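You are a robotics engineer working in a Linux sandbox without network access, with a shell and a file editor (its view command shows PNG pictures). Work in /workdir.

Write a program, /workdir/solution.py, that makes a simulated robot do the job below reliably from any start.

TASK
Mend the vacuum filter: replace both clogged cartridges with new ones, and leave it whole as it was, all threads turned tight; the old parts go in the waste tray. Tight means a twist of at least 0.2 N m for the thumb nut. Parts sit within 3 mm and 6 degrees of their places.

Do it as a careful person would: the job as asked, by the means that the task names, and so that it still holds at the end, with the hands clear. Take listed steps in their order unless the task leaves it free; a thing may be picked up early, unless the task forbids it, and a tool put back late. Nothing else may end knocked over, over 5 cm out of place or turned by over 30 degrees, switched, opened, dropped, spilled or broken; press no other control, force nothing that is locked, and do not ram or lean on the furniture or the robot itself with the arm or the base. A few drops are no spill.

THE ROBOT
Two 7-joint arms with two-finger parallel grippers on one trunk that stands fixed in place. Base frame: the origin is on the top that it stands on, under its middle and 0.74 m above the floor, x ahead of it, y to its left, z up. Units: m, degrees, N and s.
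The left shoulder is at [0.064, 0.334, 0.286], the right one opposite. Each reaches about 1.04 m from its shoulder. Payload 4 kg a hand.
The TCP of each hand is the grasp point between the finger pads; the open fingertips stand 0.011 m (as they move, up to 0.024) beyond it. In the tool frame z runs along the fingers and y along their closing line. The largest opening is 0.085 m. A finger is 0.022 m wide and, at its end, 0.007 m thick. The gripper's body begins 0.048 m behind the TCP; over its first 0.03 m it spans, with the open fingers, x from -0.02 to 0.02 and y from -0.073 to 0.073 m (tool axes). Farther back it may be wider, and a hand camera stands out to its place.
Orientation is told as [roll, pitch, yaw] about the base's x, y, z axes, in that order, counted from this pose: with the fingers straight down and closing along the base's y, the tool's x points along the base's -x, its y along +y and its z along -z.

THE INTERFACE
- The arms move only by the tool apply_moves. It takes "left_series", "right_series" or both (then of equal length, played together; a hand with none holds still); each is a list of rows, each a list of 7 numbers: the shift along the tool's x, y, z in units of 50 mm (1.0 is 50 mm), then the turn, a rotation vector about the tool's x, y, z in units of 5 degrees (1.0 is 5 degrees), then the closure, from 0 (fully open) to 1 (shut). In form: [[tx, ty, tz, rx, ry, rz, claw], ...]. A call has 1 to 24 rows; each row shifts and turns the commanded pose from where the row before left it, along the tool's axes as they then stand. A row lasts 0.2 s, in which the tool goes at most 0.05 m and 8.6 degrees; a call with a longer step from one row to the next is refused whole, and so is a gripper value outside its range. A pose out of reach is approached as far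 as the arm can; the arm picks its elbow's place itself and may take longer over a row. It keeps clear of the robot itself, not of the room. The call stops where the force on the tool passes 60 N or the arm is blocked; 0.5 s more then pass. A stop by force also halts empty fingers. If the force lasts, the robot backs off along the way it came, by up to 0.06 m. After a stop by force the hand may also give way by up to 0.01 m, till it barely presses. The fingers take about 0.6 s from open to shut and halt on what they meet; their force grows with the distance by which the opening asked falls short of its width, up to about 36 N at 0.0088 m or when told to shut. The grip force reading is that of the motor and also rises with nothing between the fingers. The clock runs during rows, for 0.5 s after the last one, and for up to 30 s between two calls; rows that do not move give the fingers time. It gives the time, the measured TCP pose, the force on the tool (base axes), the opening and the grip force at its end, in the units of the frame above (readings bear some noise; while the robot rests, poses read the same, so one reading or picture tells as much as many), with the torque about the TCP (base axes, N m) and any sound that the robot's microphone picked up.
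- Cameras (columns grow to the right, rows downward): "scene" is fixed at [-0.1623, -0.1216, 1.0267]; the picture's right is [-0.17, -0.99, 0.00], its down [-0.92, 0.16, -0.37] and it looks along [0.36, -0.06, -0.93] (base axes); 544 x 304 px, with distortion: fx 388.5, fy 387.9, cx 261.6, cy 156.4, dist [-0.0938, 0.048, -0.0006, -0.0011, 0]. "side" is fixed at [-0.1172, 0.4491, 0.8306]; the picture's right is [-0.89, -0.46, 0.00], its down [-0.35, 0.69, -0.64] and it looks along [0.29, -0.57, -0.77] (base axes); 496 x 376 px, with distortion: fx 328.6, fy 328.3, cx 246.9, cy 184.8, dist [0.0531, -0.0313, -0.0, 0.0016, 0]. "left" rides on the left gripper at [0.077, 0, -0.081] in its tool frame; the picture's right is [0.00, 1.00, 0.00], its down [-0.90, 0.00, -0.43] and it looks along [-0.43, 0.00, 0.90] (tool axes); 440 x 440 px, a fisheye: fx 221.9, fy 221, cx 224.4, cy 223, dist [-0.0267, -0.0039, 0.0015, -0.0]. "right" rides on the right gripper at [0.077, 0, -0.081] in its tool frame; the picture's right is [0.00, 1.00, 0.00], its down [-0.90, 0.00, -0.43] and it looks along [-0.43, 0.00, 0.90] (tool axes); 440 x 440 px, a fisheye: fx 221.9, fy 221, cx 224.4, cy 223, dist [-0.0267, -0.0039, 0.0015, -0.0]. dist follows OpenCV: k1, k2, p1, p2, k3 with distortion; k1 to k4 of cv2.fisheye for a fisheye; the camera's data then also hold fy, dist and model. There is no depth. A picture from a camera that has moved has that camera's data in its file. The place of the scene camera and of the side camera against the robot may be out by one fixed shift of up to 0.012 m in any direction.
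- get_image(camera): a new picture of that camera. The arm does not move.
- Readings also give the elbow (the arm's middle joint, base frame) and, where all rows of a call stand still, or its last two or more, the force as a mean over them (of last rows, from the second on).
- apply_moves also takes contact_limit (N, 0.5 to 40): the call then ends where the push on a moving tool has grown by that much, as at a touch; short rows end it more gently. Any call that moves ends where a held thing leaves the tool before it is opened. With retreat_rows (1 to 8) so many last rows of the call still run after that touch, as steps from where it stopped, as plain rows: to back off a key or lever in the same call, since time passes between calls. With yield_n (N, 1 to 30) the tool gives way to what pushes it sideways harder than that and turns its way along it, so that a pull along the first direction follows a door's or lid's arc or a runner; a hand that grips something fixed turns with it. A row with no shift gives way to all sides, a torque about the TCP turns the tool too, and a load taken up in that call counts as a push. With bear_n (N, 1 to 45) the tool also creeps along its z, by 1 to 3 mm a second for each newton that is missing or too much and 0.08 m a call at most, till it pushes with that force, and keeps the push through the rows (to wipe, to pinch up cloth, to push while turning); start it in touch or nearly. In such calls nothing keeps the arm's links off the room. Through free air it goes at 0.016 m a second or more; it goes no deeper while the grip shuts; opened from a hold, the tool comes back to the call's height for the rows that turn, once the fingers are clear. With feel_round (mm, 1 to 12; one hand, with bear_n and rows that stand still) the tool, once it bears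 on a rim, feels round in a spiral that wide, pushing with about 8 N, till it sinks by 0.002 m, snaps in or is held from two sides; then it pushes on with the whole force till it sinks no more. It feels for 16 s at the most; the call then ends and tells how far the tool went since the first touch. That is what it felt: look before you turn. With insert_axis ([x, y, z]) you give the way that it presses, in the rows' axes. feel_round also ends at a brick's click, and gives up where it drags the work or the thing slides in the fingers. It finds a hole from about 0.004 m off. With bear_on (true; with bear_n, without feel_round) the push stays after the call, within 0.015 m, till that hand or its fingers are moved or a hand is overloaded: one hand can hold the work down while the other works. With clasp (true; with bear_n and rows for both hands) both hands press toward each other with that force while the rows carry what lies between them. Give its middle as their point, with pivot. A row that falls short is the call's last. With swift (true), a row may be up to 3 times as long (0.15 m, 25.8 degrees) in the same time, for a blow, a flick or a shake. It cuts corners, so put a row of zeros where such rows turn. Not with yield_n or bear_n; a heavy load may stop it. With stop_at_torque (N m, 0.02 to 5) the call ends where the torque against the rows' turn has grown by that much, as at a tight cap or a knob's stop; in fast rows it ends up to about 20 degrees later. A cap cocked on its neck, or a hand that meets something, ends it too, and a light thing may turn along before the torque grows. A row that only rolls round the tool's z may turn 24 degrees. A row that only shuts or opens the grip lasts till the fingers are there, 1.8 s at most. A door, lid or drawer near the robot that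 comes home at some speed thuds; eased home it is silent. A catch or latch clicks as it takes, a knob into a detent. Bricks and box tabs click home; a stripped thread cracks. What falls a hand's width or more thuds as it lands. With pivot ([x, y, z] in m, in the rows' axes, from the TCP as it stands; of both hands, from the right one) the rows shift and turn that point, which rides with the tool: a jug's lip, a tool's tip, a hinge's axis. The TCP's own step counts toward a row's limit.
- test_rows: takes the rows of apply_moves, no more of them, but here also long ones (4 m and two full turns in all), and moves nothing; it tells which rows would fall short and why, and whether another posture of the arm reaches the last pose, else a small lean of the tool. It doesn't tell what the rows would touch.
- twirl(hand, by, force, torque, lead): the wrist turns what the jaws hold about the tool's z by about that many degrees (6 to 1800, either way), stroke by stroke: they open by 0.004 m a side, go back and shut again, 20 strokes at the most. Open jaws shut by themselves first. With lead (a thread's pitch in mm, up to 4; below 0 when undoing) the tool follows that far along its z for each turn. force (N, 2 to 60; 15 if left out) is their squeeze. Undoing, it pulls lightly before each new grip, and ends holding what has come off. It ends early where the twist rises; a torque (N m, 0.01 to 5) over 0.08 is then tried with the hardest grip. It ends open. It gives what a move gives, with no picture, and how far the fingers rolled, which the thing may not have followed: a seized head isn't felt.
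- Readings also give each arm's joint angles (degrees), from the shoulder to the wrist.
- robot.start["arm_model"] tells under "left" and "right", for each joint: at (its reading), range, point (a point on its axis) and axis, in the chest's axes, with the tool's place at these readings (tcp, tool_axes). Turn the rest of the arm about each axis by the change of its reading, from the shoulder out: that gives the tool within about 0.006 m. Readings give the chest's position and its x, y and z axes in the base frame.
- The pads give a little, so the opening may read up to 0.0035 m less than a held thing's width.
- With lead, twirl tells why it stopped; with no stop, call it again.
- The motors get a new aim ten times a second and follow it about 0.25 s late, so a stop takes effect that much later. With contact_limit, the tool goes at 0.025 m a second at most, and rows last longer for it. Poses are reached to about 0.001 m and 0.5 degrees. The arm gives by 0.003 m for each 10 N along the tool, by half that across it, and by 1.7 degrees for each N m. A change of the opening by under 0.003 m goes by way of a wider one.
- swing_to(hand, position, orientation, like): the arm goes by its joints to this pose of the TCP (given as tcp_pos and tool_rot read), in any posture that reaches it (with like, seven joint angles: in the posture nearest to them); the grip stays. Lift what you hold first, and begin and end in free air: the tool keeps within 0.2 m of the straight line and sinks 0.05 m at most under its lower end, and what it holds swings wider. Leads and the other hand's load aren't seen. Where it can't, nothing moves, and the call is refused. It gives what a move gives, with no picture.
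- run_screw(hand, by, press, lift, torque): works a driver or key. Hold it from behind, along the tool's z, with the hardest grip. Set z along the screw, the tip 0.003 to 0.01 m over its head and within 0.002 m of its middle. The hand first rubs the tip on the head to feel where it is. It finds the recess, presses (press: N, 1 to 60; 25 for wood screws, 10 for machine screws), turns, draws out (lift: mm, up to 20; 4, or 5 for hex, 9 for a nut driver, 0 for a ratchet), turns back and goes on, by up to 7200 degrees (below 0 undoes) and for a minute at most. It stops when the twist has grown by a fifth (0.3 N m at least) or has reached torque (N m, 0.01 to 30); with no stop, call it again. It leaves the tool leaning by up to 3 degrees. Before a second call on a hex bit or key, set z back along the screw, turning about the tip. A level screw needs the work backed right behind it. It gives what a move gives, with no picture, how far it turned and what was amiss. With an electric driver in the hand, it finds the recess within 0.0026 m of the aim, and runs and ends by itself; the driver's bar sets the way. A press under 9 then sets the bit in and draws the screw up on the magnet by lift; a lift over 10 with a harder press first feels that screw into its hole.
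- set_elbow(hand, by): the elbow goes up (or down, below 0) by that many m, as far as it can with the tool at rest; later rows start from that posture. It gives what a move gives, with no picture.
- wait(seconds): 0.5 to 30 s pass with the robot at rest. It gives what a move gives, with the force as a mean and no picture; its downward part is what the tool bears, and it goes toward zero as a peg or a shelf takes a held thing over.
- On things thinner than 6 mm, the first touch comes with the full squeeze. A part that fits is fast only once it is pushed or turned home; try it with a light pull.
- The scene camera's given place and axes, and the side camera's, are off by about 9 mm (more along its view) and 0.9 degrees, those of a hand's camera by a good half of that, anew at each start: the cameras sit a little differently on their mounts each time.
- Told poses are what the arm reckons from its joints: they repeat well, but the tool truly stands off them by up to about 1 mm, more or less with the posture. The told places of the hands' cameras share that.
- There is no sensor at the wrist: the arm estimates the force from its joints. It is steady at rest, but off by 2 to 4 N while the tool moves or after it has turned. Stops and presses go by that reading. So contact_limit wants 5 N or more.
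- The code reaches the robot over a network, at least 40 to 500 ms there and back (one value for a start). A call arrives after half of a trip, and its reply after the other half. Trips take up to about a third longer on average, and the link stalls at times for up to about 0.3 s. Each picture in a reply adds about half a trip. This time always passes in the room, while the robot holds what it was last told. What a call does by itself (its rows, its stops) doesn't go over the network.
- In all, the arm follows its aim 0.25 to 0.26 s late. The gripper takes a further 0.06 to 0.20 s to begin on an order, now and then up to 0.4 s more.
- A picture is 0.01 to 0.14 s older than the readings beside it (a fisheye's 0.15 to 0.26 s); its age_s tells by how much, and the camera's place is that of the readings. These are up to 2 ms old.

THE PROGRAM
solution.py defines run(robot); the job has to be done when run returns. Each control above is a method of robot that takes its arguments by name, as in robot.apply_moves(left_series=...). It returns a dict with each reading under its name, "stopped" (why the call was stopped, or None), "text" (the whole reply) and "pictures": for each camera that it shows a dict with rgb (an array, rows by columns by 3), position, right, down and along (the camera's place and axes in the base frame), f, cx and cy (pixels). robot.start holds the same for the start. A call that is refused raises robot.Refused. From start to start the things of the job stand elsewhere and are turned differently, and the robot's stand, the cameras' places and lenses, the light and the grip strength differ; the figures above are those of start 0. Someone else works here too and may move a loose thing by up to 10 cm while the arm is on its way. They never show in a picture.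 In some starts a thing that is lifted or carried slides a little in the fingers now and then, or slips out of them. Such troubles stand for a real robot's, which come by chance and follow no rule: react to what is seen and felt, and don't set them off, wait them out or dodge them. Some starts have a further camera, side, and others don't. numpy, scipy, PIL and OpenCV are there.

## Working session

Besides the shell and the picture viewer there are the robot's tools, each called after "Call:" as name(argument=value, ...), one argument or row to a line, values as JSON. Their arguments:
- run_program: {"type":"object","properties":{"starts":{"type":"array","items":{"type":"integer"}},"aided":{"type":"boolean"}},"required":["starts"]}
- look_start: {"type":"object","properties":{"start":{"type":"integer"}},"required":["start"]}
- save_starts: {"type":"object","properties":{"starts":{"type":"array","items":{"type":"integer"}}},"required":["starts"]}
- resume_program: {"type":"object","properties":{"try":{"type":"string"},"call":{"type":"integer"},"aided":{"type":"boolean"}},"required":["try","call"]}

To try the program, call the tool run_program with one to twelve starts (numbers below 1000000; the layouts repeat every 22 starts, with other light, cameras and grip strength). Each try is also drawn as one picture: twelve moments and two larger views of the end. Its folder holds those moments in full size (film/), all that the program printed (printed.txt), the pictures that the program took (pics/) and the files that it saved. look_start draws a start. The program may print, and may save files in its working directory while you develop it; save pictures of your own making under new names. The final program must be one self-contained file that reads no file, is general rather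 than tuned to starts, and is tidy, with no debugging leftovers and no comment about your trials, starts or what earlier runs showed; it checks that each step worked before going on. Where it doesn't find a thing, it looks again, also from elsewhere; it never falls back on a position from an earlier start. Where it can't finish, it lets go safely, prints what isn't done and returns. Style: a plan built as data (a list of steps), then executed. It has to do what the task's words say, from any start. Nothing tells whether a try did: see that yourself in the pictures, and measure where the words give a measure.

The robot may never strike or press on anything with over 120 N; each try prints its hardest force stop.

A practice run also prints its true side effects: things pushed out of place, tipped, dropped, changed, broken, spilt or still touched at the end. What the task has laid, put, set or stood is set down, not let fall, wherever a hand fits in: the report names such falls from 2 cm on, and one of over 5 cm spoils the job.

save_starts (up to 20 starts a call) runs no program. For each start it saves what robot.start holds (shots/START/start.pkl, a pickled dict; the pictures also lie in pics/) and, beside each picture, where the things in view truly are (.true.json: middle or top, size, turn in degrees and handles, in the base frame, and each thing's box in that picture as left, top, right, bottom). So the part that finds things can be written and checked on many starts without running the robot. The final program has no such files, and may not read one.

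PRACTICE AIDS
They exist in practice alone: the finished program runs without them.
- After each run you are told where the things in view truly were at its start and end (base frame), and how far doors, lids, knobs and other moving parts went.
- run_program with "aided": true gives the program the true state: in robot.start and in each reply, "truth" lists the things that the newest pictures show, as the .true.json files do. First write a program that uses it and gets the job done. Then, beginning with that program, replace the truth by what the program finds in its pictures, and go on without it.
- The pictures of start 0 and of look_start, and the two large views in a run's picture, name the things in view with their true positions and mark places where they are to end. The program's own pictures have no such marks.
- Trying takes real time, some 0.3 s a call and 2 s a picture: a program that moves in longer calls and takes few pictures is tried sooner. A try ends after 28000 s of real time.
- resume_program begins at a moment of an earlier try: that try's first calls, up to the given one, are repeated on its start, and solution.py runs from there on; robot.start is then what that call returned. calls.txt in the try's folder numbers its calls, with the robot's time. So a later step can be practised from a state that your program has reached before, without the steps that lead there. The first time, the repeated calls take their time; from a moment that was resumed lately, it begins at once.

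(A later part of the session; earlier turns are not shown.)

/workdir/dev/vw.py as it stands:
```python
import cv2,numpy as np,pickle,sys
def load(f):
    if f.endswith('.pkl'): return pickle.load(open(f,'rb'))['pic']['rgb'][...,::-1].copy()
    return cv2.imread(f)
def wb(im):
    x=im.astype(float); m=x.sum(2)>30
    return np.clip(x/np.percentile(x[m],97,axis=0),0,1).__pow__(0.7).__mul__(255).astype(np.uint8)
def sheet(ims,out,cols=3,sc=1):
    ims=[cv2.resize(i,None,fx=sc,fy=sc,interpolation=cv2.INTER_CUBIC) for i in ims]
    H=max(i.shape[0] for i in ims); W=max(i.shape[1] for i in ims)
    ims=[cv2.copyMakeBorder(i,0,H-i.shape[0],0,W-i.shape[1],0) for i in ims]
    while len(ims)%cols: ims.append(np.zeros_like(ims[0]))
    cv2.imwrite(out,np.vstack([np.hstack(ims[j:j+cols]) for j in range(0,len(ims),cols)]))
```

```bash
cd /workdir; sed -n 1,330p src/p6*
```

```text
# ---------------------------------------------------------------- the job

HEADINGS = np.arange(0.0, 360.0, 15.0)
LEANS, MOST_LEAN = range(-50, 61, 10), 65
TRAVEL_HEIGHT, LOOKOUT_HEIGHT = 0.2, 0.34
HUBS = np.array([[0.22, 0.12, 0.26], [0.2, 0.0, 0.24], [0.2, -0.12, 0.24], [0.24, 0.2, 0.34], [0.22, 0.0, 0.36]])
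LOOKOUTS = 10
SLIDE = 0.014
HEMMED_IN, EXTRA_LEG = 12, 60.0
NUT_HOLD, LIGHT_GRIP = 0.028, 0.0225
STROKE, LAST_TURN = 170, 1.1 * PITCH
TIGHT, FIRM, AMPLE, LOBE = 0.25, 0.3, 0.9, 0.0011


class Job:
    """The actions of the plan. One arm works at a time; the other waits beside the bench."""

    def __init__(self, robot):
        readings = dict(robot.start)
        self.arms = [Arm(robot, side, readings) for side in ("right", "left")]
        self.bench = Bench(POST[:3] + [arm.linkage.column() for arm in self.arms])
        self.survey, self.dead_ends, self.doubts = [], [], []

    # -- getting about

    def strain(self, arm, p, R, balls, but=None, margin=SELF_GAP):
        """How cramped tool poses are for an arm, while the other one waits."""
        other = self.arms[arm is self.arms[0]]
        waiting = other.linkage.solids(other.read("joint angles") if arm is self.arm else other.linkage.waiting_angles)
        strain = arm.linkage.strain(p, R, balls, self.bench.room() + self.bench.solids(but), POST + waiting, margin)
        for end in (end for whose, end in self.dead_ends if whose is arm):
            strain += BLOCKED * ((length(p - end.p) < 0.04) & (angle_between(R[..., 0], end.R[:, 0]) < 18))
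        return strain

    def rise(self, height=TRAVEL_HEIGHT):
        if self.arm.pose.p[2] < height - 0.005:
            self.arm.line(self.arm.pose.at_height(height), 0.015 if self.arm.load else 0.03)

    def way(self, start, goal, roll):
        """Poses along the freest of several direct ways, or None if all are blocked."""
        arm = self.arm
        balls = hand_balls(WIDE_OPEN * (1 - arm.claw))
        if arm.load:
            balls = np.vstack([hand_balls(arm.load.width), arm.load.balls(arm.load.local)])
        detours = itertools.product((0.26, 0.21, 0.31, 0.38), (0, 0.05, 0.12), (1, 0.4, 2.5))
        p, R = map(np.array, zip(*(arm.linkage.way(start, goal, roll, *detour) for detour in detours)))
        strain = self.strain(arm, p, R, balls, margin=0.0)
        best = np.argmin(strain.mean(1) + strain.max(1) + 3 * length(np.diff(p, axis=1)).sum(1))
        if strain[best].max() >= max(BLOCKED, 1.1 * strain[best, 0]):
            return None
        narrow = self.strain(arm, p[best], R[best], balls + [0, 0, 0, 0.035], margin=0.0) >= BLOCKED
        narrow = np.convolve(narrow, np.ones(4))[2:-2] > 0
        return stations(p[best], R[best], np.where(narrow, 0.06, 0.16), np.where(narrow, 25, 70))[1:]

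    def route(self, goal):
        """Poses that lead to goal: directly, or else in the fewest legs by way of places high over
        its two ends and of hubs over the open bench. A goal with no route is shunned for a while."""
        arm, linkage = self.arm, self.arm.linkage
        vias = [goal, goal.at_height(LOOKOUT_HEIGHT), arm.pose.at_height(LOOKOUT_HEIGHT), linkage.waiting_pose]
        vias[3:3] = [Pose(hub, tool_axes(bearing(hub - linkage.foot) + twist))
                     for twist in (0, 90, -90) for hub in HUBS * [1, np.sign(linkage.foot[1]), 1]]
        reached = [(arm.pose, arm.read("joint angles")[6], [])]
        for start, roll, poses in reached:
            for via in list(vias):
                leg = self.way(start, via, roll)
                if leg and via is goal:
                    return poses + leg
                if leg:
                    vias.remove(via)
                    reached.append((via, linkage.angles(via)[6], poses + leg))
        self.dead_ends = self.dead_ends[-5:] + [(arm, goal)]
        raise Mishap(f"the {arm.side} hand has no free way")

    def travel(self, goal):
        """Lift the hand clear and bring it to goal."""
        arm = self.arm
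        self.rise()
        for pose in self.route(goal):
            arm.swing(pose)
        if length(arm.pose.p - goal.p) > 0.006 or angle_between(arm.pose.R.T, goal.R.T).max() > 3:
            raise Mishap(f"the {arm.side} hand fell short of its goal")

    def use(self, arm):
        """Give the work to an arm, once the other has gone to wait beside the bench."""
        if arm is not self.arm:
            self.travel(self.arm.linkage.waiting_pose)
            self.arm = arm

    def draw_in(self):
        for arm in self.arms:
            self.arm, foot = arm, arm.linkage.foot
            self.rise(0.38)
            arm.line(Pose(foot + 0.24 * unit((arm.pose.p - foot) * [1, 1, 0]) + 0.38 * Z, arm.pose.R))
        self.use(self.arms[0])

    # -- looking

    def look(self):
        """Take a picture; check in it that a held yoke has not slid, and that nothing has been moved."""
        view, load = self.arm.snap(), self.arm.load
        if load and load.kind is YOKE:
            found = self.bench.in_hand(view, load)
            load.slid |= found.match < FAIR_MATCH or length(found.pose.p - load.pose.p) > 0.0025
            if not load.slid:
                load.put(found.pose, self.arm)
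        if load:
            view = view.without([solid.points() for solid in load.solids()])
        moved = self.bench.notice(view) if view.calibrated else []
        if moved:
            raise Mishap(f"{' and '.join(moved)} has been moved")
        return view

    def look_over(self, cells, doubt, used):
        """Look from the unused lookout that shows most of the doubtful cells of the bench."""
        radius, around, twist = corners((0.26, 0.33, 0.4, 0.48), range(-120, 121, 15), range(-150, 151, 30)).T
        R, choices = tool_axes(around + twist), []
        for arm in [self.arm] if self.arm.load else self.arms:
            p = arm.linkage.foot + radius[:, None] * tool_axes(around)[..., 0] + LOOKOUT_HEIGHT * Z
            gain = in_sight(p, R, cells, [other.linkage.foot for other in self.arms]) @ doubt
            gain *= (1.0 if arm is self.arm else 0.6) / (1 + self.strain(arm, p, R, hand_balls(WIDE_OPEN))) ** 2
            for view in used:
                gain[(length(p - view.tool.p) < 0.06) & (angle_between(R[..., 0], view.tool.R[:, 0]) < 40)] = 0
            choices.append((gain.max(), arm, Pose(p[gain.argmax()], R[gain.argmax()])))
        _, arm, lookout = max(choices, key=lambda choice: choice[0])
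        self.use(arm)
        self.travel(lookout)
        if arm.claw and not arm.load:
            arm.open_to(WIDE_OPEN)
        return self.look()

    def find(self, name):
        """Search for a thing from one lookout after another. One that has gone missing is sought
        in ever wider circles, and after a while also as if it had fallen over."""
        bench, thing = self.bench, self.bench.things[name]
        cells, new = grid(*AREA, 0.04), thing.local is None
        near, spread = (0.2 * X, 0.5) if new else (thing.middle * [1, 1, 0], 0.1)
        doubt = np.exp(-length(cells - near) / spread) * (gap(bench.solids() + bench.stand + bench.room()[1:2], cells[:, None], 0) > 0.01)
        views = self.survey if new else []
        for n in range(len(views) + LOOKOUTS):
            if n == len(views):
                views.append(self.look_over(cells, doubt, views))
            thing.fallen |= n > 2 and not new and bool(thing.slot)
            if any(bench.detect(view, thing, np.inf if new else 0.12 + 0.05 * n) for view in ([views[n]] if new else views[::-1])):
                if new and thing is bench.leaflet:
                    bench.wall = thing.solids()[0].points()[:, 0].max()
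                return
            view = bench.bare(views[n], thing)
            doubt[view.shows(view.project(cells)) & (length(cells - view.eye) < SIGHT)] *= 0.2
        thing.misses = []
        raise Mishap(f"{name} is nowhere to be seen")

    def find_lost(self):
        """Find what has gone missing. A part that fell from right over its slot is first felt for there."""
        bench = self.bench
        for thing in bench.things.values():
            if not (thing.lost and thing.local):
                continue
            if thing.fallen and not thing.misses and length((bench.places(thing, bench.manifold).spots[0] - thing.middle)[:2]) < 0.01:
                bench.seat(thing, STUD_TOP if thing.kind is NUT else None)
            else:
                self.find(thing.name)

    def calibrate(self, side):
        """Learn how a hand's camera sits, from three views round the filter."""
        arm, manifold, views = self.arms[side == "left"], self.bench.manifold, []
        self.use(arm)
        centre, shifts = manifold.pose.p, grid((-0.1, 0.1), (-0.1, 0.1), 0.02)
        for twist, height in ((100, 0.2), (0, 0.26), (-100, 0.2)):
            R = tool_axes(np.full(len(shifts), bearing(centre - arm.linkage.foot) + twist * arm.linkage.roll_sign))
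            p = centre - 0.03 * R[..., 0] + height * Z + shifts
            best = np.argmin(self.strain(arm, p, R, hand_balls(WIDE_OPEN)) + 10 * length(shifts))
            self.travel(Pose(p[best], R[best]))
            views.append(arm.snap())
        model = self.bench.model(manifold, manifold.pose)
        pose = fit(views, model, manifold.pose, SLIDE_AND_TURN, (16, 12, 8, 5, 3, 2, 2), fit_mount=True).pose
        checks = [fit([view], model, pose, SLIDE_AND_TURN, (3, 2)) for view in views]
        if any(check.match < 0.45 or length(check.pose.p - pose.p) > 0.002 for check in checks):
            manifold.lost = True
            raise Mishap("the views of the filter do not agree")
        arm.mount = views[0].mount
        manifold.put(pose)
        self.survey = [View(view.picture, view.tool, WIDE_OPEN, arm.mount) if view.picture["side"] == side else view
                       for view in self.survey]

    # -- choosing how to hold and where to set down

    def grasps(self, thing, lean):
        """Tool poses that hold a thing near its middle. The fingertips stay short of its underside,
        and of its far side, on which it may be stood."""
        erect = abs(thing.pose.tilt - 90) > 45
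        headings = HEADINGS if thing.round and erect else bearing(thing.axis) + np.array([0, 180])
        tall, long = (thing.height, thing.width) if erect else (thing.width, thing.height)
        tips = corners((-0.011, 0.011), [0], [tip_reach(thing.width)]) @ tool_axes(0, lean).T
        up = max(0.017 if erect else 0.004, 0.004 - tall / 2 - tips[:, 2].min())
        back = np.sign(lean) * max(0.005 - long / 2 + abs(tips[:, 0]).max(), 0)
        return thing.middle + up * Z - back * tool_axes(headings)[..., 0], tool_axes(headings, lean)

    def setting(self, arm, thing, grip, places, like):
        """The cost and the tool pose, turned much like the axes like, to set a thing that is held at grip
        down on one of the places. If the hand can't lean far enough to set it upright, it is left tipped
        by a quarter turn or two, so that it can be taken up aslant from there."""
        bench, mounting = self.bench, places.bearer is self.bench.manifold
        lean = min((np.degrees(np.arctan2(twin.R[0, 2], -twin.R[2, 2])) for twin in thing.twins(grip)), key=abs)
        if mounting and abs(lean) > 5:
            return np.inf, None
        quarters, side = np.ceil((abs(lean) - MOST_LEAN) / 90), np.sign(lean)
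        headings = heading_and_lean(like)[0] + HEADINGS
        if mounting and not thing.round:
            headings = np.array([bench.manifold.pose.yaw - bearing(tool_axes(0, lean) @ grip.R[:, 0])])
        spot, heading = np.indices((len(places.spots), len(headings))).reshape(2, -1)
        R = tool_axes(headings, lean - 90 * quarters * side)[heading]
        p = places.spots[spot] + (thing.width if quarters == 1 else thing.height) / 2 * Z - R @ grip(thing.height / 2 * Z)
        cost = places.cost[spot] + angle_between(R[..., 1], like[:, 1]) / 300 + BLOCKED * (arm.linkage.posture(p, R)[2] < 2)
        if mounting and thing.kind is NUT:
            cost += self.turning_cost(arm, thing, headings)[heading]
        if not mounting:
            balls = thing.balls(grip)
            centres = carried(p, R, balls)
            room = gap(bench.solids(thing) + bench.stand, centres, balls[:, 3])
            cost += 2 * np.maximum(1 - room / 0.05, 0) ** 2 + BLOCKED * (room < 0.008)
            if not places.bearer:
                cost += BLOCKED * (bench.top().distance(centres).max(-1) > 0)
        total, balls = np.full(len(cost), np.inf), hand_balls(thing.gape)
        for few in np.array_split(np.argsort(cost), 1 + len(cost) // 400):
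            if cost[few[0]] >= min(total.min(), BLOCKED):
                break
            total[few] = cost[few] + self.column_strain(arm, p[few], R[few], balls, thing)
            if quarters:
                aslant = [tool_axes(headings[heading[few]] + 90 * (1 + end), 45 * side * end) for end in ENDS]
                strains = [self.column_strain(arm, p[few], axes, balls, thing) for axes in aslant]
                total[few] += np.min(strains, 0, initial=EXTRA_LEG / 2)
        return total.min() + EXTRA_LEG * quarters, Pose(p[total.argmin()], R[total.argmin()])

    def stopovers(self, thing, places):
        """Spots on the bench, the better the more easily a hand can bring a thing on from there to the places."""
        free = self.bench.places(thing, None)
        if not places.bearer:
            return free
        hold, balls = max(thing.height / 2 + 0.017, 0.028) * Z, hand_balls(thing.gape)
        p, costs = free.spots + hold, []
        for arm in self.arms:
            onward, lean = min(
                (self.setting(arm, thing, Pose(hold, tool_axes(heading, lean)).inverse(), places, arm.pose.R)[0] + abs(lean) / 20, lean)
                for lean in LEANS for heading in ([0] if thing.round else [0, 180]))
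            costs += [onward + self.column_strain(arm, p, tool_axes(np.full(len(p), heading), lean), balls, thing)
                      for heading in HEADINGS[::3]]
        return free._replace(cost=free.cost + np.min(costs, 0, initial=EXTRA_LEG))

    def column_strain(self, arm, p, R, balls, but=None):
        """The worst strain on the way straight down to each pose."""
        return np.max([self.strain(arm, p + share * (TRAVEL_HEIGHT - p[:, 2:]) * Z, R, balls, but) for share in (0, 0.4, 1)], 0)

    def room_to_turn(self, arm, nut, headings):
        """How far a hand can turn on a nut's stud from each heading: clockwise, and counter-clockwise."""
        p = self.bench.manifold.pose([nut.slot.x, 0, nut.slot.home + NUT_HOLD])
        ahead, twists, balls = bearing(p - arm.linkage.foot), np.arange(-160, 161, 10), hand_balls(nut.gape)
        strain = self.column_strain(arm, np.tile(p, (len(twists), 1)), tool_axes(ahead + twists), balls, nut)
        strain[[0, -1]] = BLOCKED
        stops = twists[strain >= BLOCKED] - np.clip(wrap(headings - ahead), -160, 160)[..., None]
        return np.array([np.where(way * stops >= 0, way * stops, 320).min(-1) for way in (-1, 1)]).clip(10) - 10

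    def turning_cost(self, arm, nut, headings):
        room = self.room_to_turn(arm, nut, headings).sum(0)
        return 400 / (room + 1) + BLOCKED * (room < 30)

    def holds(self, thing):
        """Ways to take hold of a thing, as (cost, arm, grasp), the easiest first."""
        options = []
        for arm, lean in itertools.product(self.arms, [0] if thing.kind in (NUT, YOKE) and thing.on is self.bench.manifold else LEANS):
            p, R = self.grasps(thing, lean)
            cost = self.column_strain(arm, p, R, hand_balls(thing.gape), thing) + abs(lean) / 20
            cost += angle_between(R[..., 1], arm.pose.R[:, 1]) / 600 if arm is self.arm else 0.8
            if self.screwed(thing):
                cost += self.turning_cost(arm, thing, HEADINGS)
            options += [(cost[n], arm, Pose(p[n], R[n])) for n in np.argsort(cost)[:2 if len(p) == 2 else 1]]
        return sorted(options, key=lambda option: option[0])

    def choose(self, thing, places):
        """The arm and the grasp that bring a thing to one of the places most easily, or None."""
        choice, least = None, BLOCKED
        for cost, arm, grasp in self.holds(thing):
            if cost < least:
                cost += self.setting(arm, thing, grasp.inverse() * thing.pose, places, grasp.R)[0]
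                if cost < least:
                    choice, least = (arm, grasp), cost
        return choice

    # -- handling

    def screwed(self, thing):
        return thing.kind is NUT and thing.on is self.bench.manifold

    def reach(self, thing, arm, grasp):
        """Bring the open fingers round a thing, taking its place anew from high up and from close by."""
        self.use(arm)
        self.rise()
        arm.open_to(thing.gape)
        self.travel(grasp.at_height(TRAVEL_HEIGHT))
        hover = min(thing.levels()[1] + 0.045, TRAVEL_HEIGHT)
        for stage in range(2):
            before = thing.pose
            self.bench.sight(self.look(), thing.on if thing.on is self.bench.manifold else thing)
            erect = thing.round and abs(before.tilt - 90) > 45
            grasp = grasp.shifted(thing.pose.p - before.p) if erect else thing.pose * before.inverse() * grasp
            arm.settle(grasp.at_height(hover))
        if arm.feel_down(grasp.p[2], 0.004):
            if thing.fallen:
                thing.lose()
            raise Mishap(f"the fingers met something on the way down to {thing.name}")
        arm.settle(grasp)
        if length(arm.pose.p - grasp.p) > 0.0025:
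            raise Mishap(f"the {arm.side} hand fell short of {thing.name}")

    def take(self, thing, bearer):
        """Pick a thing up so that it can go to a bearer, or else to a handier spot on the bench."""
        places = self.bench.places(thing, bearer)
        thing.slid |= thing.pose.tilt > 3
        choice = (not thing.slid and self.choose(thing, places)) or self.choose(thing, self.stopovers(thing, places))
        if not choice:
            self.make_way(thing)
            raise Mishap(f"no hand could get at {thing.name}")
        self.reach(thing, *choice)
        thing.settled = False
        if self.screwed(thing):
            self.unscrew(thing)
        self.arm.take_up(thing)
        self.rise()

    def make_way(self, thing):
```

```bash
cd /workdir; sed -n 331,600p src/p6*; cat src/p7*
```

```text
        """Make room at a thing that is hemmed in: open the fingers less for it, move a loose part that
        stands by it, or draw it out."""
        narrowed, thing.gape, thing.berth = thing.berth == HEMMED_IN, thing.width + FINGER_ROOM / 2, HEMMED_IN
        if not narrowed:
            return
        near = [(other.solids()[0].distance(thing.middle), other.name) for other in self.bench.others()
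                if other.slot and not other.on and other.berth < HEMMED_IN]
        if near and min(near)[0] < 0.1:
            self.bench.things[min(near)[1]].settled = False
            self.move(min(near)[1], "bench")
        elif not thing.on:
            self.draw_out(thing)

    def draw_out(self, thing):
        """Draw a thing toward the open bench, with the shut fingertips on top of it."""
        bench, shifts = self.bench, ring(0.04, 0, count=16)
        shift = shifts[np.argmax(gap(bench.solids(thing) + bench.stand, (thing.middle + shifts)[:, None], 0)
                                 - 0.5 * length(thing.middle + shifts - HUBS[1] * [1, 1, 0]))]
        top = thing.middle + (tip_reach(0.0) + (thing.width if abs(thing.pose.tilt - 90) < 45 else thing.height) / 2) * Z
        R = tool_axes(HEADINGS[:, None], np.array([0, -20, 20, -40, 40])).reshape(-1, 3, 3)
        cost = np.array([sum(self.column_strain(arm, np.tile(p, (len(R), 1)), R, hand_balls(0.0), thing) for p in (top, top + shift))
                         for arm in self.arms]) + 10 * R[:, 2, 2]
        if cost.min() < BLOCKED - 10:
            arm, start = self.arms[cost.argmin() // len(R)], Pose(top, R[cost.argmin() % len(R)])
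            self.use(arm)
            self.travel(start.at_height(TRAVEL_HEIGHT))
            arm.open_to(0.0)
            if arm.feel_down(top[2] - 0.01, 0.004):
                arm.line(arm.pose.shifted(shift - 0.001 * Z), 0.003)
        thing.lose(missed=cost.min() >= BLOCKED - 10)

    def set_down(self, thing, bearer, goal):
        """Stand the held thing on the bench or in the tray, and see that it stands."""
        arm = self.arm
        view = self.look()
        if bearer:
            self.bench.sight(view, bearer)
        arm.line(goal.shifted(0.07 * Z), 0.02)
        touched = arm.feel_down(goal.p[2] + 0.01, 0.005) or arm.feel_down(goal.p[2] - 0.03, 0.0015)
        if not touched or arm.pose.p[2] - goal.p[2] > SLIDE * (1 + thing.slid):
            thing.slid = True
            raise Mishap(f"{thing.name} did not come to rest at the height of its place")
        pose = min(thing.twins(thing.pose), key=lambda twin: twin.tilt)
        level = Rotation.align_vectors([Z], [pose.R[:, 2]])[0].as_matrix() if pose.tilt < 45 else np.eye(3)
        arm.let_go().put(Pose(pose.p + (goal.p - arm.pose.p) * Z, level @ pose.R), bearer)
        arm.open_to(thing.gape)
        self.rise(thing.levels()[1] + 0.07)
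        thing.fallen, thing.slid, thing.gape = thing.slid, False, thing.width + FINGER_ROOM
        self.bench.sight(arm.snap(), thing)
        thing.settled = thing.pose.tilt < 20
        thing.fallen = not thing.settled

    def hold_over_slot(self, thing, clearance):
        """Bring the held part over its place on the manifold; tell the tool's pose when it is home."""
        arm, manifold, slot = self.arm, self.bench.manifold, thing.slot
        R = tool_axes(arm.pose.yaw + (0 if thing.round else manifold.pose.yaw - thing.pose.yaw))
        home = Pose(manifold.pose([slot.x, 0, slot.home]) - R @ thing.local.p, R)
        arm.settle(home.shifted((slot.entry - slot.home + clearance) * Z))
        return home

    def line_up(self, thing):
        """Take the manifold's place anew from high up and from close by, and hold the part over it."""
        for clearance in (0.02, 0.009):
            self.bench.sight(self.look(), self.bench.manifold)
            if thing.slid:
                raise Mishap(f"{thing.name} slid in the fingers")
            home = self.hold_over_slot(thing, clearance)
        return home

    def mount(self, thing):
        """Put the held part on its place on the manifold, and feel that it is home."""
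        arm, home = self.arm, self.line_up(thing)
        if not arm.feel_down(home.p[2] + 0.012, 0.003) and thing.kind is BOWL:
            arm.settle(home.shifted(0.012 * Z))
        touched = arm.feel_down(home.p[2] - SLIDE, 0.001)
        if touched and abs(arm.pose.p[2] - home.p[2]) > 0.0025:
            arm.feel_round()
        if not touched or arm.pose.p[2] - home.p[2] > 0.8 * SLIDE:
            thing.slid = True
            raise Mishap(f"{thing.name} did not go home")
        self.bench.seat(arm.let_go())
        arm.open_to(thing.gape)
        self.check_seat(thing)

    def check_seat(self, thing):
        """Touch the top of a fitted part with the shut fingertips: it has to be at its proper height."""
        arm, level = self.arm, thing.levels()[1] + tip_reach(0.0)
        arm.line(arm.pose.at_height(level + 0.016))
        arm.open_to(0.0)
        touched = arm.feel_down(level - 0.007, 0.0015)
        excess = arm.pose.p[2] - level
        self.rise()
        if not touched or excess < -0.005:
            thing.lose()
            raise Mishap(f"{thing.name} has not stayed on the filter")
        if excess > 0.0025:
            thing.local, thing.slid = thing.local.shifted(excess * Z), True
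            raise Mishap(f"{thing.name} stands {1000 * excess:.0f} mm too high")
        thing.settled = True

    def move(self, name, where):
        """Bring a part to the manifold, the tray or a free spot on the bench, in as many legs as it takes."""
        thing, bearer = self.bench.things[name], self.bench.things.get(where)
        if self.arm.load not in (None, thing):
            self.move(self.arm.load.name, "bench")
        for _ in range(5):
            if thing.on is bearer and thing.settled:
                return
            if self.arm.load is not thing:
                self.take(thing, bearer)
            places = self.bench.places(thing, bearer)
            cost, goal = self.setting(self.arm, thing, thing.local, places, self.arm.pose.R)
            if cost >= BLOCKED or (thing.slid and bearer is self.bench.manifold):
                places = self.stopovers(thing, places)
                cost, goal = self.setting(self.arm, thing, thing.local, places, self.arm.pose.R)
            if cost >= BLOCKED:
                raise Mishap(f"there is no room to set {name} down")
            self.travel(goal.at_height(TRAVEL_HEIGHT))
            if places.bearer is not self.bench.manifold:
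                self.set_down(thing, places.bearer, goal)
            elif thing.kind is NUT:
                self.screw_on(thing)
            else:
                self.mount(thing)
        raise Mishap(f"{name} does not get to the {where}")

    # -- turning nuts

    def wind_back(self, nut, by):
        """Roll the hand back about a nut's stud; tell how much of a turn by that angle then has room."""
        arm, aside = self.arm, np.array([0, -25, 25])
        room = max((self.room_to_turn(arm, nut, arm.pose.yaw + aside) + [-aside, aside]).T, key=sum)
        if room.sum() < 30:
            raise Mishap(f"there is no room to turn {nut.name}")
        arm.roll(-room[1] if by > 0 else room[0])
        if not arm.load:
            arm.settle(Pose(nut.pose(NUT_HOLD * Z), tool_axes(arm.pose.yaw)))
        return float(np.clip(by, -room.sum(), room.sum()))

    def note_stroke(self, nut, by):
        """Note how far down its stud a stroke has brought a nut, and that it now stands under the hand."""
        manifold = self.bench.manifold
        self.bench.seat(nut, np.clip(nut.local.p[2] - by / 360 * PITCH, nut.slot.home, STUD_TOP))
        manifold.put(manifold.pose.shifted((self.arm.pose.p - nut.pose.p) * [1, 1, 0]))

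    def twirl(self, nut, by, **settings):
        """One stroke that feels the thread; tell whether the nut has come off or bears."""
        rolled, stopped = self.arm.twirl(by, **settings)
        self.note_stroke(nut, rolled)
        if "nothing" in stopped:
            nut.lose()
            raise Mishap(f"the fingers did not find {nut.name}")
        return "come off" in stopped if by < 0 else bool(stopped)

    def spin(self, nut, distance):
        """Run a free nut down its stud by a distance, or up, with a grip that would slip rather than force."""
        arm, left = self.arm, distance / PITCH * 360
        while abs(left) > 60:
            by = self.wind_back(nut, left)
            arm.open_to(LIGHT_GRIP)
            if arm.read("opening") < LIGHT_GRIP + 0.0012:
                raise Mishap(f"the fingers did not find {nut.name}")
            arm.roll(by, PITCH)
            arm.open_to(nut.width + 0.014)
            self.note_stroke(nut, by)
            left -= by

    def unscrew(self, nut):
        for _ in range(16):
            if self.twirl(nut, self.wind_back(nut, -STROKE), force=30):
                return nut.put(nut.pose.at_height(self.arm.pose.p[2] - NUT_HOLD))
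            self.spin(nut, min(nut.local.p[2] + LAST_TURN - STUD_TOP, 0))
        raise Mishap(f"{nut.name} does not come off")

    def screw_on(self, nut):
        """Set the held nut on its stud, and turn it most of the way down."""
        arm, by = self.arm, self.wind_back(nut, STROKE)
        rest = self.line_up(nut).p[2] + STUD_TOP - nut.slot.home
        if not arm.feel_down(rest - SLIDE, 0.001):
            nut.slid = True
            raise Mishap(f"{nut.name} missed its stud")
        nut.put(nut.pose.at_height(STUD_TOP), arm)
        found = self.bench.in_hand(arm.snap(), nut)
        if found.match > FAIR_MATCH and length(found.pose.p - nut.pose.p) > 0.0025:
            nut.put(found.pose, arm)
            arm.line(arm.pose.shifted(0.004 * Z))
            self.hold_over_slot(nut, 0.004)
            arm.feel_down(arm.pose.p[2] - 0.01, 0.001)
        arm.feel_round()
        self.bench.seat(arm.let_go(), STUD_TOP)
        self.twirl(nut, by, force=20, torque=FIRM)
        self.spin(nut, nut.local.p[2] - LAST_TURN - nut.slot.home)
        nut.settled = True

    def wrench(self, nut):
        """Turn a nut on with the hardest grip, till it stands still and the fingers ride over its lobes;
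        tell the twist that this takes, or 0 if it keeps turning. The hand presses down meanwhile,
        so that the filter does not turn along."""
        arm, notches = self.arm, int(self.wind_back(nut, STROKE) // NOTCH)
        torques, openings, twist, firm = [arm.notch() for _ in range(3)], [], 0.0, False
        arm.open_to(0.0)
        arm.line(arm.pose.shifted(-0.003 * Z))
        while len(torques) < notches and not (firm and twist > FIRM):
            torques.append(arm.notch())
            openings.append(arm.read("opening"))
            means = np.convolve(torques, np.ones(3) / 3, "valid")
            twist = max(twist, means[-1] - means.min())
            firm |= openings[-1] - min(openings) > LOBE or twist > AMPLE
        arm.line(arm.pose.shifted(0.003 * Z))
        arm.open_to(nut.gape)
        return twist * firm

    def tighten(self, name):
        """Turn a nut down till it bears, then on till its twist is measured to be enough."""
        nut = self.bench.things[name]
        self.move(name, "manifold")
        cost, arm, grasp = self.holds(nut)[0]
        if cost >= BLOCKED:
            raise Mishap(f"no hand can get at {name}")
        self.reach(nut, arm, grasp)
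        for _ in range(3):
            if not any(self.twirl(nut, self.wind_back(nut, STROKE), force=20, torque=FIRM) for _ in range(16)):
                self.bench.seat(nut, STUD_TOP)
                nut.settled = False
                raise Mishap(f"{name} has not caught its thread")
            twist = self.wrench(nut)
            if twist >= TIGHT:
                return print(f"{name} is tight: {twist:.2f} N m")
        self.doubts.append(f"{name} is not known to be tight")

    # -- ending

    def inspect(self):
        """From above, with the hand clear: the yoke and the nuts are on their places."""
        bench = self.bench
        self.rise(0.26)
        self.arm.open_to(WIDE_OPEN)
        view = self.look_over(bench.manifold.pose(corners((-0.15, 0, 0.15), (-0.08, 0.08), [0])), np.ones(6), [])
        bench.sight(view, bench.manifold)
        for thing in bench.others():
            if thing.kind is NUT or thing.kind is YOKE:
                found = bench.measure(view, thing)
                if found.seen > 0.5 and length(found.pose.p - thing.pose.p) > 0.003:
                    raise Mishap(f"{thing.name} is off its place")

    def give_up(self):
        """Set down what is held, and lift the hand clear."""
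        for _ in range(3):
            try:
                if self.arm.load:
                    self.move(self.arm.load.name, "bench")
                self.arm.open_to(self.arm.read("opening") + 0.01)
                return self.rise(0.26)
            except Mishap as mishap:
                print(f"letting go: {mishap}")


# ---------------------------------------------------------------- the plan

TRIES = 12

PLAN = [
    ("draw the hands in", Job.draw_in),
    ("find the filter", Job.find, "manifold"),
    ("find the leaflet", Job.find, "leaflet"),
    ("check the right hand's camera", Job.calibrate, "right"),
    ("find a new cartridge", Job.find, "new cartridge 1"),
    ("find the other new cartridge", Job.find, "new cartridge 2"),
    ("find the waste tray", Job.find, "tray"),
    ("check the left hand's camera", Job.calibrate, "left"),
    ("unscrew the first thumb nut", Job.move, "nut 1", "bench"),
    ("unscrew the second thumb nut", Job.move, "nut 2", "bench"),
    ("lift off the yoke", Job.move, "yoke", "bench"),
    ("lift off the first bowl", Job.move, "bowl 1", "bench"),
    ("lift off the second bowl", Job.move, "bowl 2", "bench"),
    ("put the first clogged cartridge in the tray", Job.move, "old cartridge 1", "tray"),
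    ("put the second clogged cartridge in the tray", Job.move, "old cartridge 2", "tray"),
    ("fit the first new cartridge", Job.move, "new cartridge 1", "manifold"),
    ("fit the second new cartridge", Job.move, "new cartridge 2", "manifold"),
    ("put the first bowl back", Job.move, "bowl 1", "manifold"),
    ("put the second bowl back", Job.move, "bowl 2", "manifold"),
    ("put the yoke back", Job.move, "yoke", "manifold"),
    ("screw the first thumb nut on", Job.move, "nut 1", "manifold"),
    ("screw the second thumb nut on", Job.move, "nut 2", "manifold"),
    ("tighten the second thumb nut", Job.tighten, "nut 2"),
    ("tighten the first thumb nut", Job.tighten, "nut 1"),
    ("look the filter over", Job.inspect),
]


def attempt(job, title, action, *arguments):
    """Do one step, going on from where things stand after each mishap; tell whether it got done."""
    for _ in range(TRIES):
        try:
            job.find_lost()
            action(job, *arguments)
            return True
        except Mishap as mishap:
            print(f"{title}: {mishap}")
    return False


def run(robot):
    job = Job(robot)
    for n, step in enumerate(PLAN):
        if not attempt(job, *step):
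            job.give_up()
            print("Not done: " + "; ".join(title for title, *_ in PLAN[n:]))
            return
    print("Not done: " + "; ".join(job.doubts) if job.doubts else "The filter is mended.")
```

```bash
cd /workdir/dev; ls; cat build.py hook.py lib.py; ls ../runs | tail -5; ls ../runs/026* | head -30
```

```text
all.sh
base.py
build.py
dbg.py
e1.py
e2.py
e3.py
e4.py
e5.py
e6.py
e7.py
e8.py
e9.py
ed.py
ev1.py
ev2.py
ev3.py
ev4.py
fake.py
geo.py
hook.py
lg.py
lib.py
mounts.pkl
orc.py
rep.sh
st.py
t1.py
t2.py
t3.py
t4.py
t5.py
t6.py
tw.py
tw2.py
vw.py
x1.py
x2.py
x3.py
x4.py
"""build.py [final] [stop=N] [resume=path/stateNN.dat] [extra=file.py]"""
import sys,glob,pickle,base64
o=dict(a.split('=') for a in sys.argv[1:] if '=' in a)
s=''.join(open(f).read() for f in sorted(glob.glob('/workdir/src/p*.py')))
if 'final' not in sys.argv:
    h=open('/workdir/dev/hook.py').read()
    if 'stop' in o: h=h.replace('STOP_AT = None','STOP_AT = '+o['stop'])
    if 'resume' in o:
        b=open(o['resume'],'rb').read(); print('calls',pickle.loads(b)['calls'])
        h=h.replace('RESUME = None','import base64; RESUME = pickle.loads(base64.b64decode(%r))'%base64.b64encode(b))
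    s+=h
    if 'extra' in o: s+='\n'+open(o['extra']).read()
compile(s,'solution.py','exec'); open('/workdir/solution.py','w').write(s)


# ================================================================ dev hook
import pickle, time, builtins, traceback
RESUME = None
STOP_AT = None
_L = open('log.txt', 'w'); _S = {'t': 0, 'n': 0, 'v': 0, 'truth': [], 'job': None, 'cpu': time.process_time(), 'mis': 0}
np.set_printoptions(precision=4, suppress=True, linewidth=200)
def log(*a): builtins.print('%7.1f' % _S['t'], *a, file=_L, flush=True)
def print(*a):
    log('PRINT', *a); builtins.print('%.0f' % _S['t'], *[str(x)[:150] for x in a])
_TN = {'manifold': 'filter manifold', 'leaflet': 'leaflet', 'tray': 'waste tray', 'yoke': 'filter yoke', 'nut': 'thumb nut', 'bowl': 'filter bowl', 'old': 'clogged cartridge', 'new': 'new cartridge'}
def _err(thing, pose=None):
    pose = pose or thing.pose; m = pose(thing.height / 2 * Z)
    c = [t for t in _S['truth'] if t['name'] == _TN[thing.name.split()[0]] and 'centre' in t]
    s = 'at %s tilt %.0f' % (m.round(4), pose.tilt)
    if not c: return s
    t = min(c, key=lambda t: length(m - t['centre']))
    return s + ' ERR %s yaw %.1f ttilt %s' % (((m - t['centre']) * 1e3).round(1), 0 if thing.round else wrap(pose.yaw - t['yaw'], 180), t.get('tilt'))
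class _Rob:
    def __init__(s, r):
        s.r = r; s.start = dict(r.start); s.Refused = r.Refused
        if RESUME: s.start = {**RESUME['readings'], **s.start, 'arm_model': RESUME['arm_model']}
    def __getattr__(s, name):
        def f(**k):
            cpu = time.process_time() - _S['cpu']; _S['n'] += 1
            h = k.get('hand') or k.get('camera') or ('left' if 'left_series' in k else 'right' if 'right_series' in k else _S['job'].arm.side)
            a = {x: ('%d rows %s' % (len(v), np.round(v[-1], 2).tolist()) if 'series' in x else v) for x, v in k.items()}
            try: r = getattr(s.r, name)(**k)
            except Exception as e: log('#%d' % _S['n'], name, a, 'EXC', repr(e)); raise
            _S['t'] = r.get('t', _S['t']); _S['truth'] = r.get('truth') or _S['truth']
            e = [l for l in r['text'].split('\n') if not l.startswith(('left_', 'right_', 'chest', 't:', 'taken', 'truth')) and 'allow' not in l]
            log('   #%d' % _S['n'], name, *['%s=%s' % x for x in a.items()], '->', *[r.get(h + '_' + x, '') for x in ('tcp_pos', 'tool_rot', 'force', 'ft_torque', 'opening')], e or '', 'cpu %.1f' % cpu if cpu > 0.5 else '')
            _S['cpu'] = time.process_time()
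            return r
        return f
def _state(job):
    nm = lambda o: o and (o.side if isinstance(o, Arm) else o.name)
    return {'things': {n: dict(on=nm(t.on), local=t.local and (t.local.p, t.local.R), pose=t.local and (not t.on or isinstance(t.on, Arm) or t.on.local) and (t.pose.p, t.pose.R),
                               flags={k: v for k, v in vars(t).items() if isinstance(v, (bool, np.bool_, int))}, slot=t.slot and tuple(t.slot)) for n, t in job.bench.things.items()},
            'arms': {a.side: (a.claw, a.mount, nm(a.load)) for a in job.arms}, 'arm': job.arm.side, 'wall': job.bench.wall}
def _restore(job, st):
    obj = {**job.bench.things, **{a.side: a for a in job.arms}, None: None}
    for n, d in st['things'].items():
        t = obj[n]; t.on = obj[d['on']]; t.local = d['local'] and Pose(*d['local']); vars(t).update(d['flags']); t.slot = d['slot'] and Slot(*d['slot'])
    for a in job.arms: a.claw, a.mount, l = st['arms'][a.side]; a.load = obj[l]
    job.arm = obj[st['arm']]; job.bench.wall = st['wall']
_snap = Arm.snap
def snap(self):
    v = _snap(self); _S['v'] += 1
    st = {k: x for k, x in self.readings.items() if k != 'pictures'}; st['truth'] = _S['truth']
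    pickle.dump({'h': self.side, 'pic': v.picture, 'st': st, 'mount': self.mount, 'state': _state(_S['job'])}, open('v%03d.pkl' % _S['v'], 'wb'))
    log('  VIEW', _S['v'], self.side); return v
Arm.snap = snap
_fit = fit
def fit(*a, **k):
    r = _S['fit'] = _fit(*a, **k); return r
_measure = Bench.measure
def measure(self, view, thing):
    r = _measure(self, view, thing)
    if r.seen > 0.1: log('    measure %s match %.2f seen %.2f d %.1f' % (thing.name, r.match, r.seen, 1e3 * length(r.pose.p - thing.pose.p)), _err(thing, r.pose))
    return r
Bench.measure = measure
_detect = Bench.detect
def detect(self, view, thing, *a, **k):
    r = _detect(self, view, thing, *a, **k); log('    DETECT', thing.name, r, _err(thing) if r else ''); return r
Bench.detect = detect
_cg = Bench.in_hand
def check_grip(self, view, thing):
    b = thing.pose; r = f = _cg(self, view, thing)
    log('    GRIP %s match %.2f seen %.2f d %.1f slid %s' % (thing.name, f.match, f.seen, 1e3 * length(f.pose.p - b.p), thing.slid), _err(thing, f.pose), '| before', _err(thing, b)); return r
Bench.in_hand = check_grip
def run(robot):
    rob = _Rob(robot); job = _S['job'] = Job(rob); first = 0
    if RESUME: _restore(job, RESUME['state']); first = RESUME['step']
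    try:
        for n, step in enumerate(PLAN):
            if n < first: continue
            if STOP_AT is not None and n >= STOP_AT: return
            log('STEP', n, step[0], 'calls', _S['n'])
            pickle.dump({'step': n, 'calls': _S['n'], 'state': _state(job), 'arm_model': rob.start['arm_model'],
                         'readings': {k: v for k, v in job.arm.readings.items() if k not in ('pictures', 'truth', 'arm_model')}}, open('state%02d.dat' % n, 'wb'))
            if not attempt(job, *step):
                job.give_up(); print('NOT DONE from', step[0]); return
        print('The filter is mended.', job.doubts, _S['v'], 'views')
    except Exception:
        log(traceback.format_exc()); raise
import sys,pickle,glob,os
sys.path.insert(0,'/workdir/dev'); sys.path.insert(0,'/workdir')
from vw import sheet,load
exec(''.join(open(f).read() for f in sorted(glob.glob('/workdir/src/p*.py'))))
def tool_of(st,h): return Pose(st[h+'_tcp_pos'],Rotation.from_euler('xyz',st[h+'_tool_rot'],degrees=True).as_matrix()@FINGERS_DOWN)
def V(f,mount=None,h='right'):
    d=pickle.load(open(glob.glob('/workdir/runs/'+f+'.pkl')[0],'rb')); st=d['st']; h=d.get('h',h)
    v=View(d['pic'],tool_of(st,h),st[h+'_opening'],mount); v.st=st; v.d=d; return v
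def overlay(v,items=(),sc=2,reach=2,mask=True):
    im=cv2.resize(v.picture['rgb'][...,::-1],None,fx=sc,fy=sc,interpolation=cv2.INTER_CUBIC)
    if mask:
        m=cv2.resize(v.clear,None,fx=sc,fy=sc,interpolation=0).astype(np.uint8)
        cv2.drawContours(im,cv2.findContours(m,cv2.RETR_LIST,1)[0],-1,(255,128,0),1)
    for model,pose in items:
        P,px,n,c,_=v.edges(model,pose,reach)
        for q,f,cc in zip(v.project(pose(P)),px,c):
            ok=cc>0.08 and length(q-f)<1.0
            cv2.circle(im,tuple(np.round(((q+.5)*sc-.5)*8).astype(int).tolist()),8,(0,255,0) if ok else (255,0,0),-1,cv2.LINE_AA,3)
    return im[::-1,::-1]
def ps(p): return '(%.4f %.4f %.4f yaw %.2f tilt %.1f)'%(*p.p,p.yaw,p.tilt)
np.set_printoptions(precision=4,suppress=True,linewidth=170)
def T(v,n): return [t for t in v.st['truth'] if n in t['name'] and 'centre' in t]
def crop(v,p,half,size=260,im=None,sc=1):
    u=v.project(np.array(p,float)); r=max(20,int(half/length(np.array(p)-v.eye)*230))
    im=v.picture['rgb'][...,::-1] if im is None else im
    M=np.array([[size/2/r/sc,0,size/2-(u[0]+.5)*size/2/r],[0,size/2/r/sc,size/2-(u[1]+.5)*size/2/r]])
    return cv2.warpAffine(np.ascontiguousarray(im),M,(size,size),flags=cv2.INTER_CUBIC)
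class _A(Arm):
    def __init__(s,side,pose): s.side=side; s._p=pose
    pose=property(lambda s:s._p)
_COLS=[rod((.06,s*.334,0),(.06,s*.334,.332),.048) for s in (-1,1)]
def W(run,n):
    """view n of a run, and the bench as then believed"""
    f=n if isinstance(n,str) else '/workdir/runs/%s/v%03d.pkl'%(run.replace(':','_start'),n)
    d=pickle.load(open(f,'rb')); st=d['st']; h=d['h']
    v=View(d['pic'],tool_of(st,h),st[h+'_opening'],d['mount']); v.st=st; v.d=d
    B=Bench(POST[:3]+_COLS); obj={**B.things,**{s:_A(s,tool_of(st,s)) for s in ('left','right')},None:None}
    for k,x in d['state']['things'].items():
        t=obj[k]; t.on=obj[x['on']]; t.local=x['local'] and Pose(*x['local']); vars(t).update(x['flags'])
    B.wall=d['state']['wall']; return v,B
def label(im,s):
    im=np.ascontiguousarray(im); cv2.putText(im,s,(3,14),0,.45,(255,255,255),1,cv2.LINE_AA); return im
def show(v,B,name,half=.06,size=300,pose=None,reach=2):
    t=B.things[name]; pose=pose or t.pose; im=overlay(B.single_out(v,t),[(B.model(t,pose),pose)],3,reach)[::-1,::-1]
    return crop(v,pose(t.height/2*Z),half,size,im,3)
import json
def P_(run,name,opening=.05,mount=None):
    """a View from a saved picture of any run"""
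    f='/workdir/runs/%s/pics/%s'%(run.replace(':','_start'),name); d=json.load(open(f+'.json')); d['rgb']=cv2.imread(f+'.png')[...,::-1].copy()
    C=np.c_[d['right'],d['down'],d['along']]; a=np.radians(25.7); Ct=np.array([[0,1,0],[-np.cos(a),0,-np.sin(a)],[-np.sin(a),0,np.cos(a)]]).T
    R=C@Ct.T; return View(d,Pose(np.array(d['position'])-R@[.077,0,-.081],R),opening,mount)
def mount_of(run,names,pose):
    B=Bench(POST[:3]+_COLS); B.manifold.put(pose); vs=[P_(run,n,.085) for n in names]
    f=fit(vs,B.model(B.manifold,pose),pose,SLIDE_AND_TURN,(16,12,8,5,3,2,2),fit_mount=True); return vs[0].mount,f
026_start127
026_start128
026_start129
026_start130
026_start131
../runs/026_start117:
calls.txt
film
film.png
log.txt
pics
printed.txt
solution.py
state00.dat
state01.dat
state02.dat
state03.dat
state04.dat
state05.dat
state06.dat
state07.dat
state08.dat
state09.dat
state10.dat
state11.dat
state12.dat
state13.dat
state14.dat
state15.dat
state16.dat
state17.dat
state18.dat
state19.dat
state20.dat
state21.dat
```

```bash
cd /workdir/dev; cat st.py; cat orc.py; cat rep.sh; ls -t *.py | head -8
```

```text
from fake import *
def why(job,arm,p,R,balls,but=None):
    other=job.arms[arm is job.arms[0]]; hand=carried(p,R,balls); P=arm.linkage.posture(p,R); e,w,sp=P[0],P[1],P[2]
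    links=np.concatenate([e+np.linspace(0,1,6)[:,None]*(x-e) for x in (w,arm.linkage.shoulder)])
    oa=other.read('joint angles') if arm is job.arm else other.linkage.waiting_angles
    S={f'room{i}':(x,.003) for i,x in enumerate(job.bench.room())}|{f'post{i}':(x,SELF_GAP) for i,x in enumerate(POST)}|{f'oth{i}':(x,SELF_GAP) for i,x in enumerate(other.linkage.solids(oa))}|{f'{t.name}.{i}':(x,.003) for t in job.bench.others(but) for i,x in enumerate(t.solids())}|{'col':(arm.linkage.column(),SELF_GAP)}
    o=[f'{k} b{(x.distance(hand)-balls[:,3]).argmin()} {gap([x],hand,balls[:,3])-m:.3f}' for k,(x,m) in S.items() if gap([x],hand,balls[:,3])<m]+[f'link-{k} {gap([x],links,.06+SELF_GAP):.3f}' for k,(x,m) in S.items() if gap([x],links,.06+SELF_GAP)<0 and k!='col']
    return o+([f'spare {sp:.0f}'] if sp<2 else [])
def real(run,step):
    d=pickle.load(open('/workdir/runs/%s/state%02d.dat'%(run.replace(':','_start'),step),'rb'))
    class R: start={**d['readings'],'arm_model':d['arm_model']}
    job=Job(R); st=d['state']; obj = {**job.bench.things, **{a.side: a for a in job.arms}, None: None}
    for n, x in st['things'].items():
        t = obj[n]; t.on = obj[x['on']]; t.local = x['local'] and Pose(*x['local']); vars(t).update(x['flags']); t.slot = x['slot'] and Slot(*x['slot'])
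    for a in job.arms: a.claw, a.mount, l = st['arms'][a.side]; a.load = obj[l]
    job.arm = obj[st['arm']]; job.bench.wall = st['wall']; return job
def realv(run,n):
    """the job as it was at view n"""
    r='/workdir/runs/%s/'%run.replace(':','_start'); d=pickle.load(open(r+'v%03d.pkl'%n,'rb')); d0=pickle.load(open(sorted(glob.glob(r+'state*.dat'))[0],'rb'))
    class R: start={**d['st'],'arm_model':d0['arm_model']}
    job=Job(R); st=d['state']; obj = {**job.bench.things, **{a.side: a for a in job.arms}, None: None}
    for n, x in st['things'].items():
        t = obj[n]; t.on = obj[x['on']]; t.local = x['local'] and Pose(*x['local']); vars(t).update(x['flags']); t.slot = x['slot'] and Slot(*x['slot'])
    for a in job.arms: a.claw, a.mount, l = st['arms'][a.side]; a.load = obj[l]
    job.arm = obj[st['arm']]; job.bench.wall = st['wall']; return job
def setpose(arm,P):
    arm.readings[arm.side+'_tcp_pos']=P.p; arm.readings[arm.side+'_tool_rot']=Rotation.from_matrix(P.R@FINGERS_DOWN).as_euler('xyz',degrees=True); arm.readings[arm.side+'_joint angles']=arm.linkage.angles(P)
"""orc.py first last [jit=] [move=] [slip=] [tips=] [dbg=step]: planner test with an oracle for vision; case k uses layout k%22"""
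from fake import *
import io,contextlib
F=[None]
def visible(B,view,p):
    if not view.shows(view.project(p[None]))[0] and length(view.tool.inverse()(p)[:2])>.06: return False
    if length(p-view.eye)>.62: return False
    rays=p+np.linspace(.02,.9,40)[:,None]*(view.eye-p)
    return all(s.distance(rays).min()>0 for s in B.stand+(F[0].B.leaflet.solids()[1:] if p[2]<.1 else []))
def noisy(t,view):
    d=length(t.middle-view.eye); r=F[0].rng; s=.0003+.012*d*d*(1.5 if t.kind in (LEAFLET,TRAY) else .2 if t.on or t.kind is MANIFOLD else 1)
    return t.pose.nudged(np.r_[r.normal(0,s,2),0,0,0,r.normal(0,s*200)])
def like(B,thing):
    c=[t for t in F[0].B.things.values() if t.kind is thing.kind]
    for o in B.things.values():
        if o is not thing and o.kind is thing.kind and not o.lost and len(c)>1 and not (o.on and getattr(o.on,'lost',0)):
            c.remove(min(c,key=lambda t:length(t.middle-o.middle)))
    return c
def same(thing,P):
    if thing.round and P.tilt<5: return Pose(P.p,thing.pose.R if thing.local and thing.pose.tilt<5 else P.R)
    if thing.local: return max(thing.twins(P),key=lambda w:w.R[:,2*thing.round]@thing.pose.R[:,2*thing.round])
    return P
def measure(B,view,thing):
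    seen=float(visible(B,view,thing.middle)); t=min(like(B,thing),key=lambda t:length(t.middle-thing.middle))
    if length(t.middle-thing.middle)<.014: return Fit(same(thing,noisy(t,view)),.9,seen)
    return Fit(thing.pose,.1,seen)
def candidates(B,view,thing,within,least):
    for t in like(B,thing):
        if visible(B,view,t.middle) and (not thing.local or length((t.middle-thing.middle)[:2])<within) and (thing.fallen or t.pose.tilt<20): yield Fit(same(thing,noisy(t,view)),.9,1)
def in_hand(B,view,thing):
    h=[v for v in F[0].held.values() if v]; return Fit(same(thing,h[0][0].pose),.9,1) if h else Fit(thing.pose,0,1)
Bench.measure,Bench.candidates,Bench.in_hand=measure,candidates,in_hand
lib.fit=lambda views,model,pose,*a,**k: Fit(same(F[0].job.bench.manifold,F[0].B.manifold.pose),.9,1)
class Orc(Fake):
    def __init__(s,k,jit,move,slip):
        Fake.__init__(s,k%22,k//22); B=s.B; r=s.rng
        for th in B.others():
            if not th.on and k>=22:
                old=th.pose; P=old*flat(0,0,r.uniform(-3,3)*(th is not B.leaflet))
                if th is B.leaflet: th.put(P.shifted([0,r.uniform(-jit,jit),0]))
                elif not s.place_near(th,P,0,jit): th.put(old)
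        s.nmove=r.integers(0,16) if r.random()<move else -1; s.nslip=r.integers(0,16) if r.random()<slip else -1; s.takes=0; s.wasopen=True
    def disturb(s,h):
        B=s.B
        if s.held[h] and s.wasopen: s.takes+=1
        s.wasopen=not s.held[h]
        if s.takes>=s.nmove>=0 and not s.held[h] and s.tool[h].p[2]>.17:
            for th in B.others():
                if not th.on and th.slot and length((th.middle-s.tool[h].p)[:2])<.03 and 'reach' in [x.name for x in traceback.extract_stack()] and s.target is not None and length(s.target.middle-th.middle)<.02:
                    s.nmove=-1
                    if s.place_near(th,th.pose*flat(0,0,s.rng.uniform(-25,25)*(not th.round)),.04,.1): print('[moved',th.name,'to',th.pose.p[:2].round(3),']')
        if s.held[h] and s.takes==s.nslip+1 and s.tool[h].p[2]>.16 and s.rng.random()<.15:
            s.nslip=-9; s.slips=1; r=Fake.disturb(s,h); s.slips=0; return r
    target=None
    def get_image(s,camera):
        h=camera; t=s.tool[h]; p0=s.start['pictures'][h]; d=t*tool_of(s.start,h).inverse(); s.pics+=1; s.t+=.5
        pic=dict(p0); pic.update(position=d(p0['position']),**{k:d.R@p0[k] for k in ('right','down','along')})
        return {'t':s.t,'pictures':{h:pic},'text':'','stopped':None}
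_reach=Job.reach
def reach(job,thing,*a): F[0].target=thing; return _reach(job,thing,*a)
Job.reach=reach
def case(k,opts,until=None):
    Fake.tips=int(opts.get('tips',1)); f=F[0]=Orc(k,float(opts.get('jit',.01)),float(opts.get('move',1)),float(opts.get('slip',.6))); t0=time.time(); job=f.job=Job(f); buf=io.StringIO(); ok=True
    with contextlib.redirect_stdout(sys.stdout if 'dbg' in opts else buf):
        for i,step in enumerate(PLAN):
            if i==until: return job
            DBG[0]=f if i==int(opts.get('dbg',-1)) else None
            try: ok=attempt(job,*step)
            except Exception: print(traceback.format_exc()); ok=False
            if not ok: cv2.imwrite(f'v/top{k}.png',topdown(f)); break
    good=all((t.on is f.B.tray if t.kind is CLOGGED else t.on is f.B.manifold) for t in f.B.things.values() if t.slot)
    L=[l.split(': ',1)[-1] for l in buf.getvalue().splitlines() if 'tight:' not in l]
    L=[(f'{n}x ' if (n:=len(list(g)))>1 else '')+l for l,g in itertools.groupby(L)]
    print(k,'OK' if ok and good else f'FAIL@{i}','takes %d sim %.0f cpu %.0f'%(f.takes,f.t,time.time()-t0),'; '.join(L).replace('cartridge','c'),sorted(set(f.hits)) or '',flush=True); return job
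if __name__=='__main__':
    opts=dict(a.split('=') for a in sys.argv[1:] if '=' in a); ks=[a for a in sys.argv[1:] if '=' not in a]
    if 'dbg' in opts: trace()
    for a in ks:
        for k in (range(*map(int,a.split(':'))) if ':' in a else [int(a)]): case(k,opts)
cat /tmp/b1.txt /tmp/b2.txt | grep -c "^[0-9]"; grep -h "FAIL\|no \|\['\|does not" /tmp/b1.txt /tmp/b2.txt | sed "s/\['twirl air'\]//" | grep "FAIL\|no \|\['\|does not" | sed 's/ slipped out of the fingers/ slip/g; s/the fingers did not find/miss/g; s/ has been moved/ mv/g; s/no hand could get at/NOHAND/g' | tr -s ' ' | cut -c1-330
orc.py
lib.py
st.py
fake.py
ev4.py
x4.py
tw2.py
ev3.py
```

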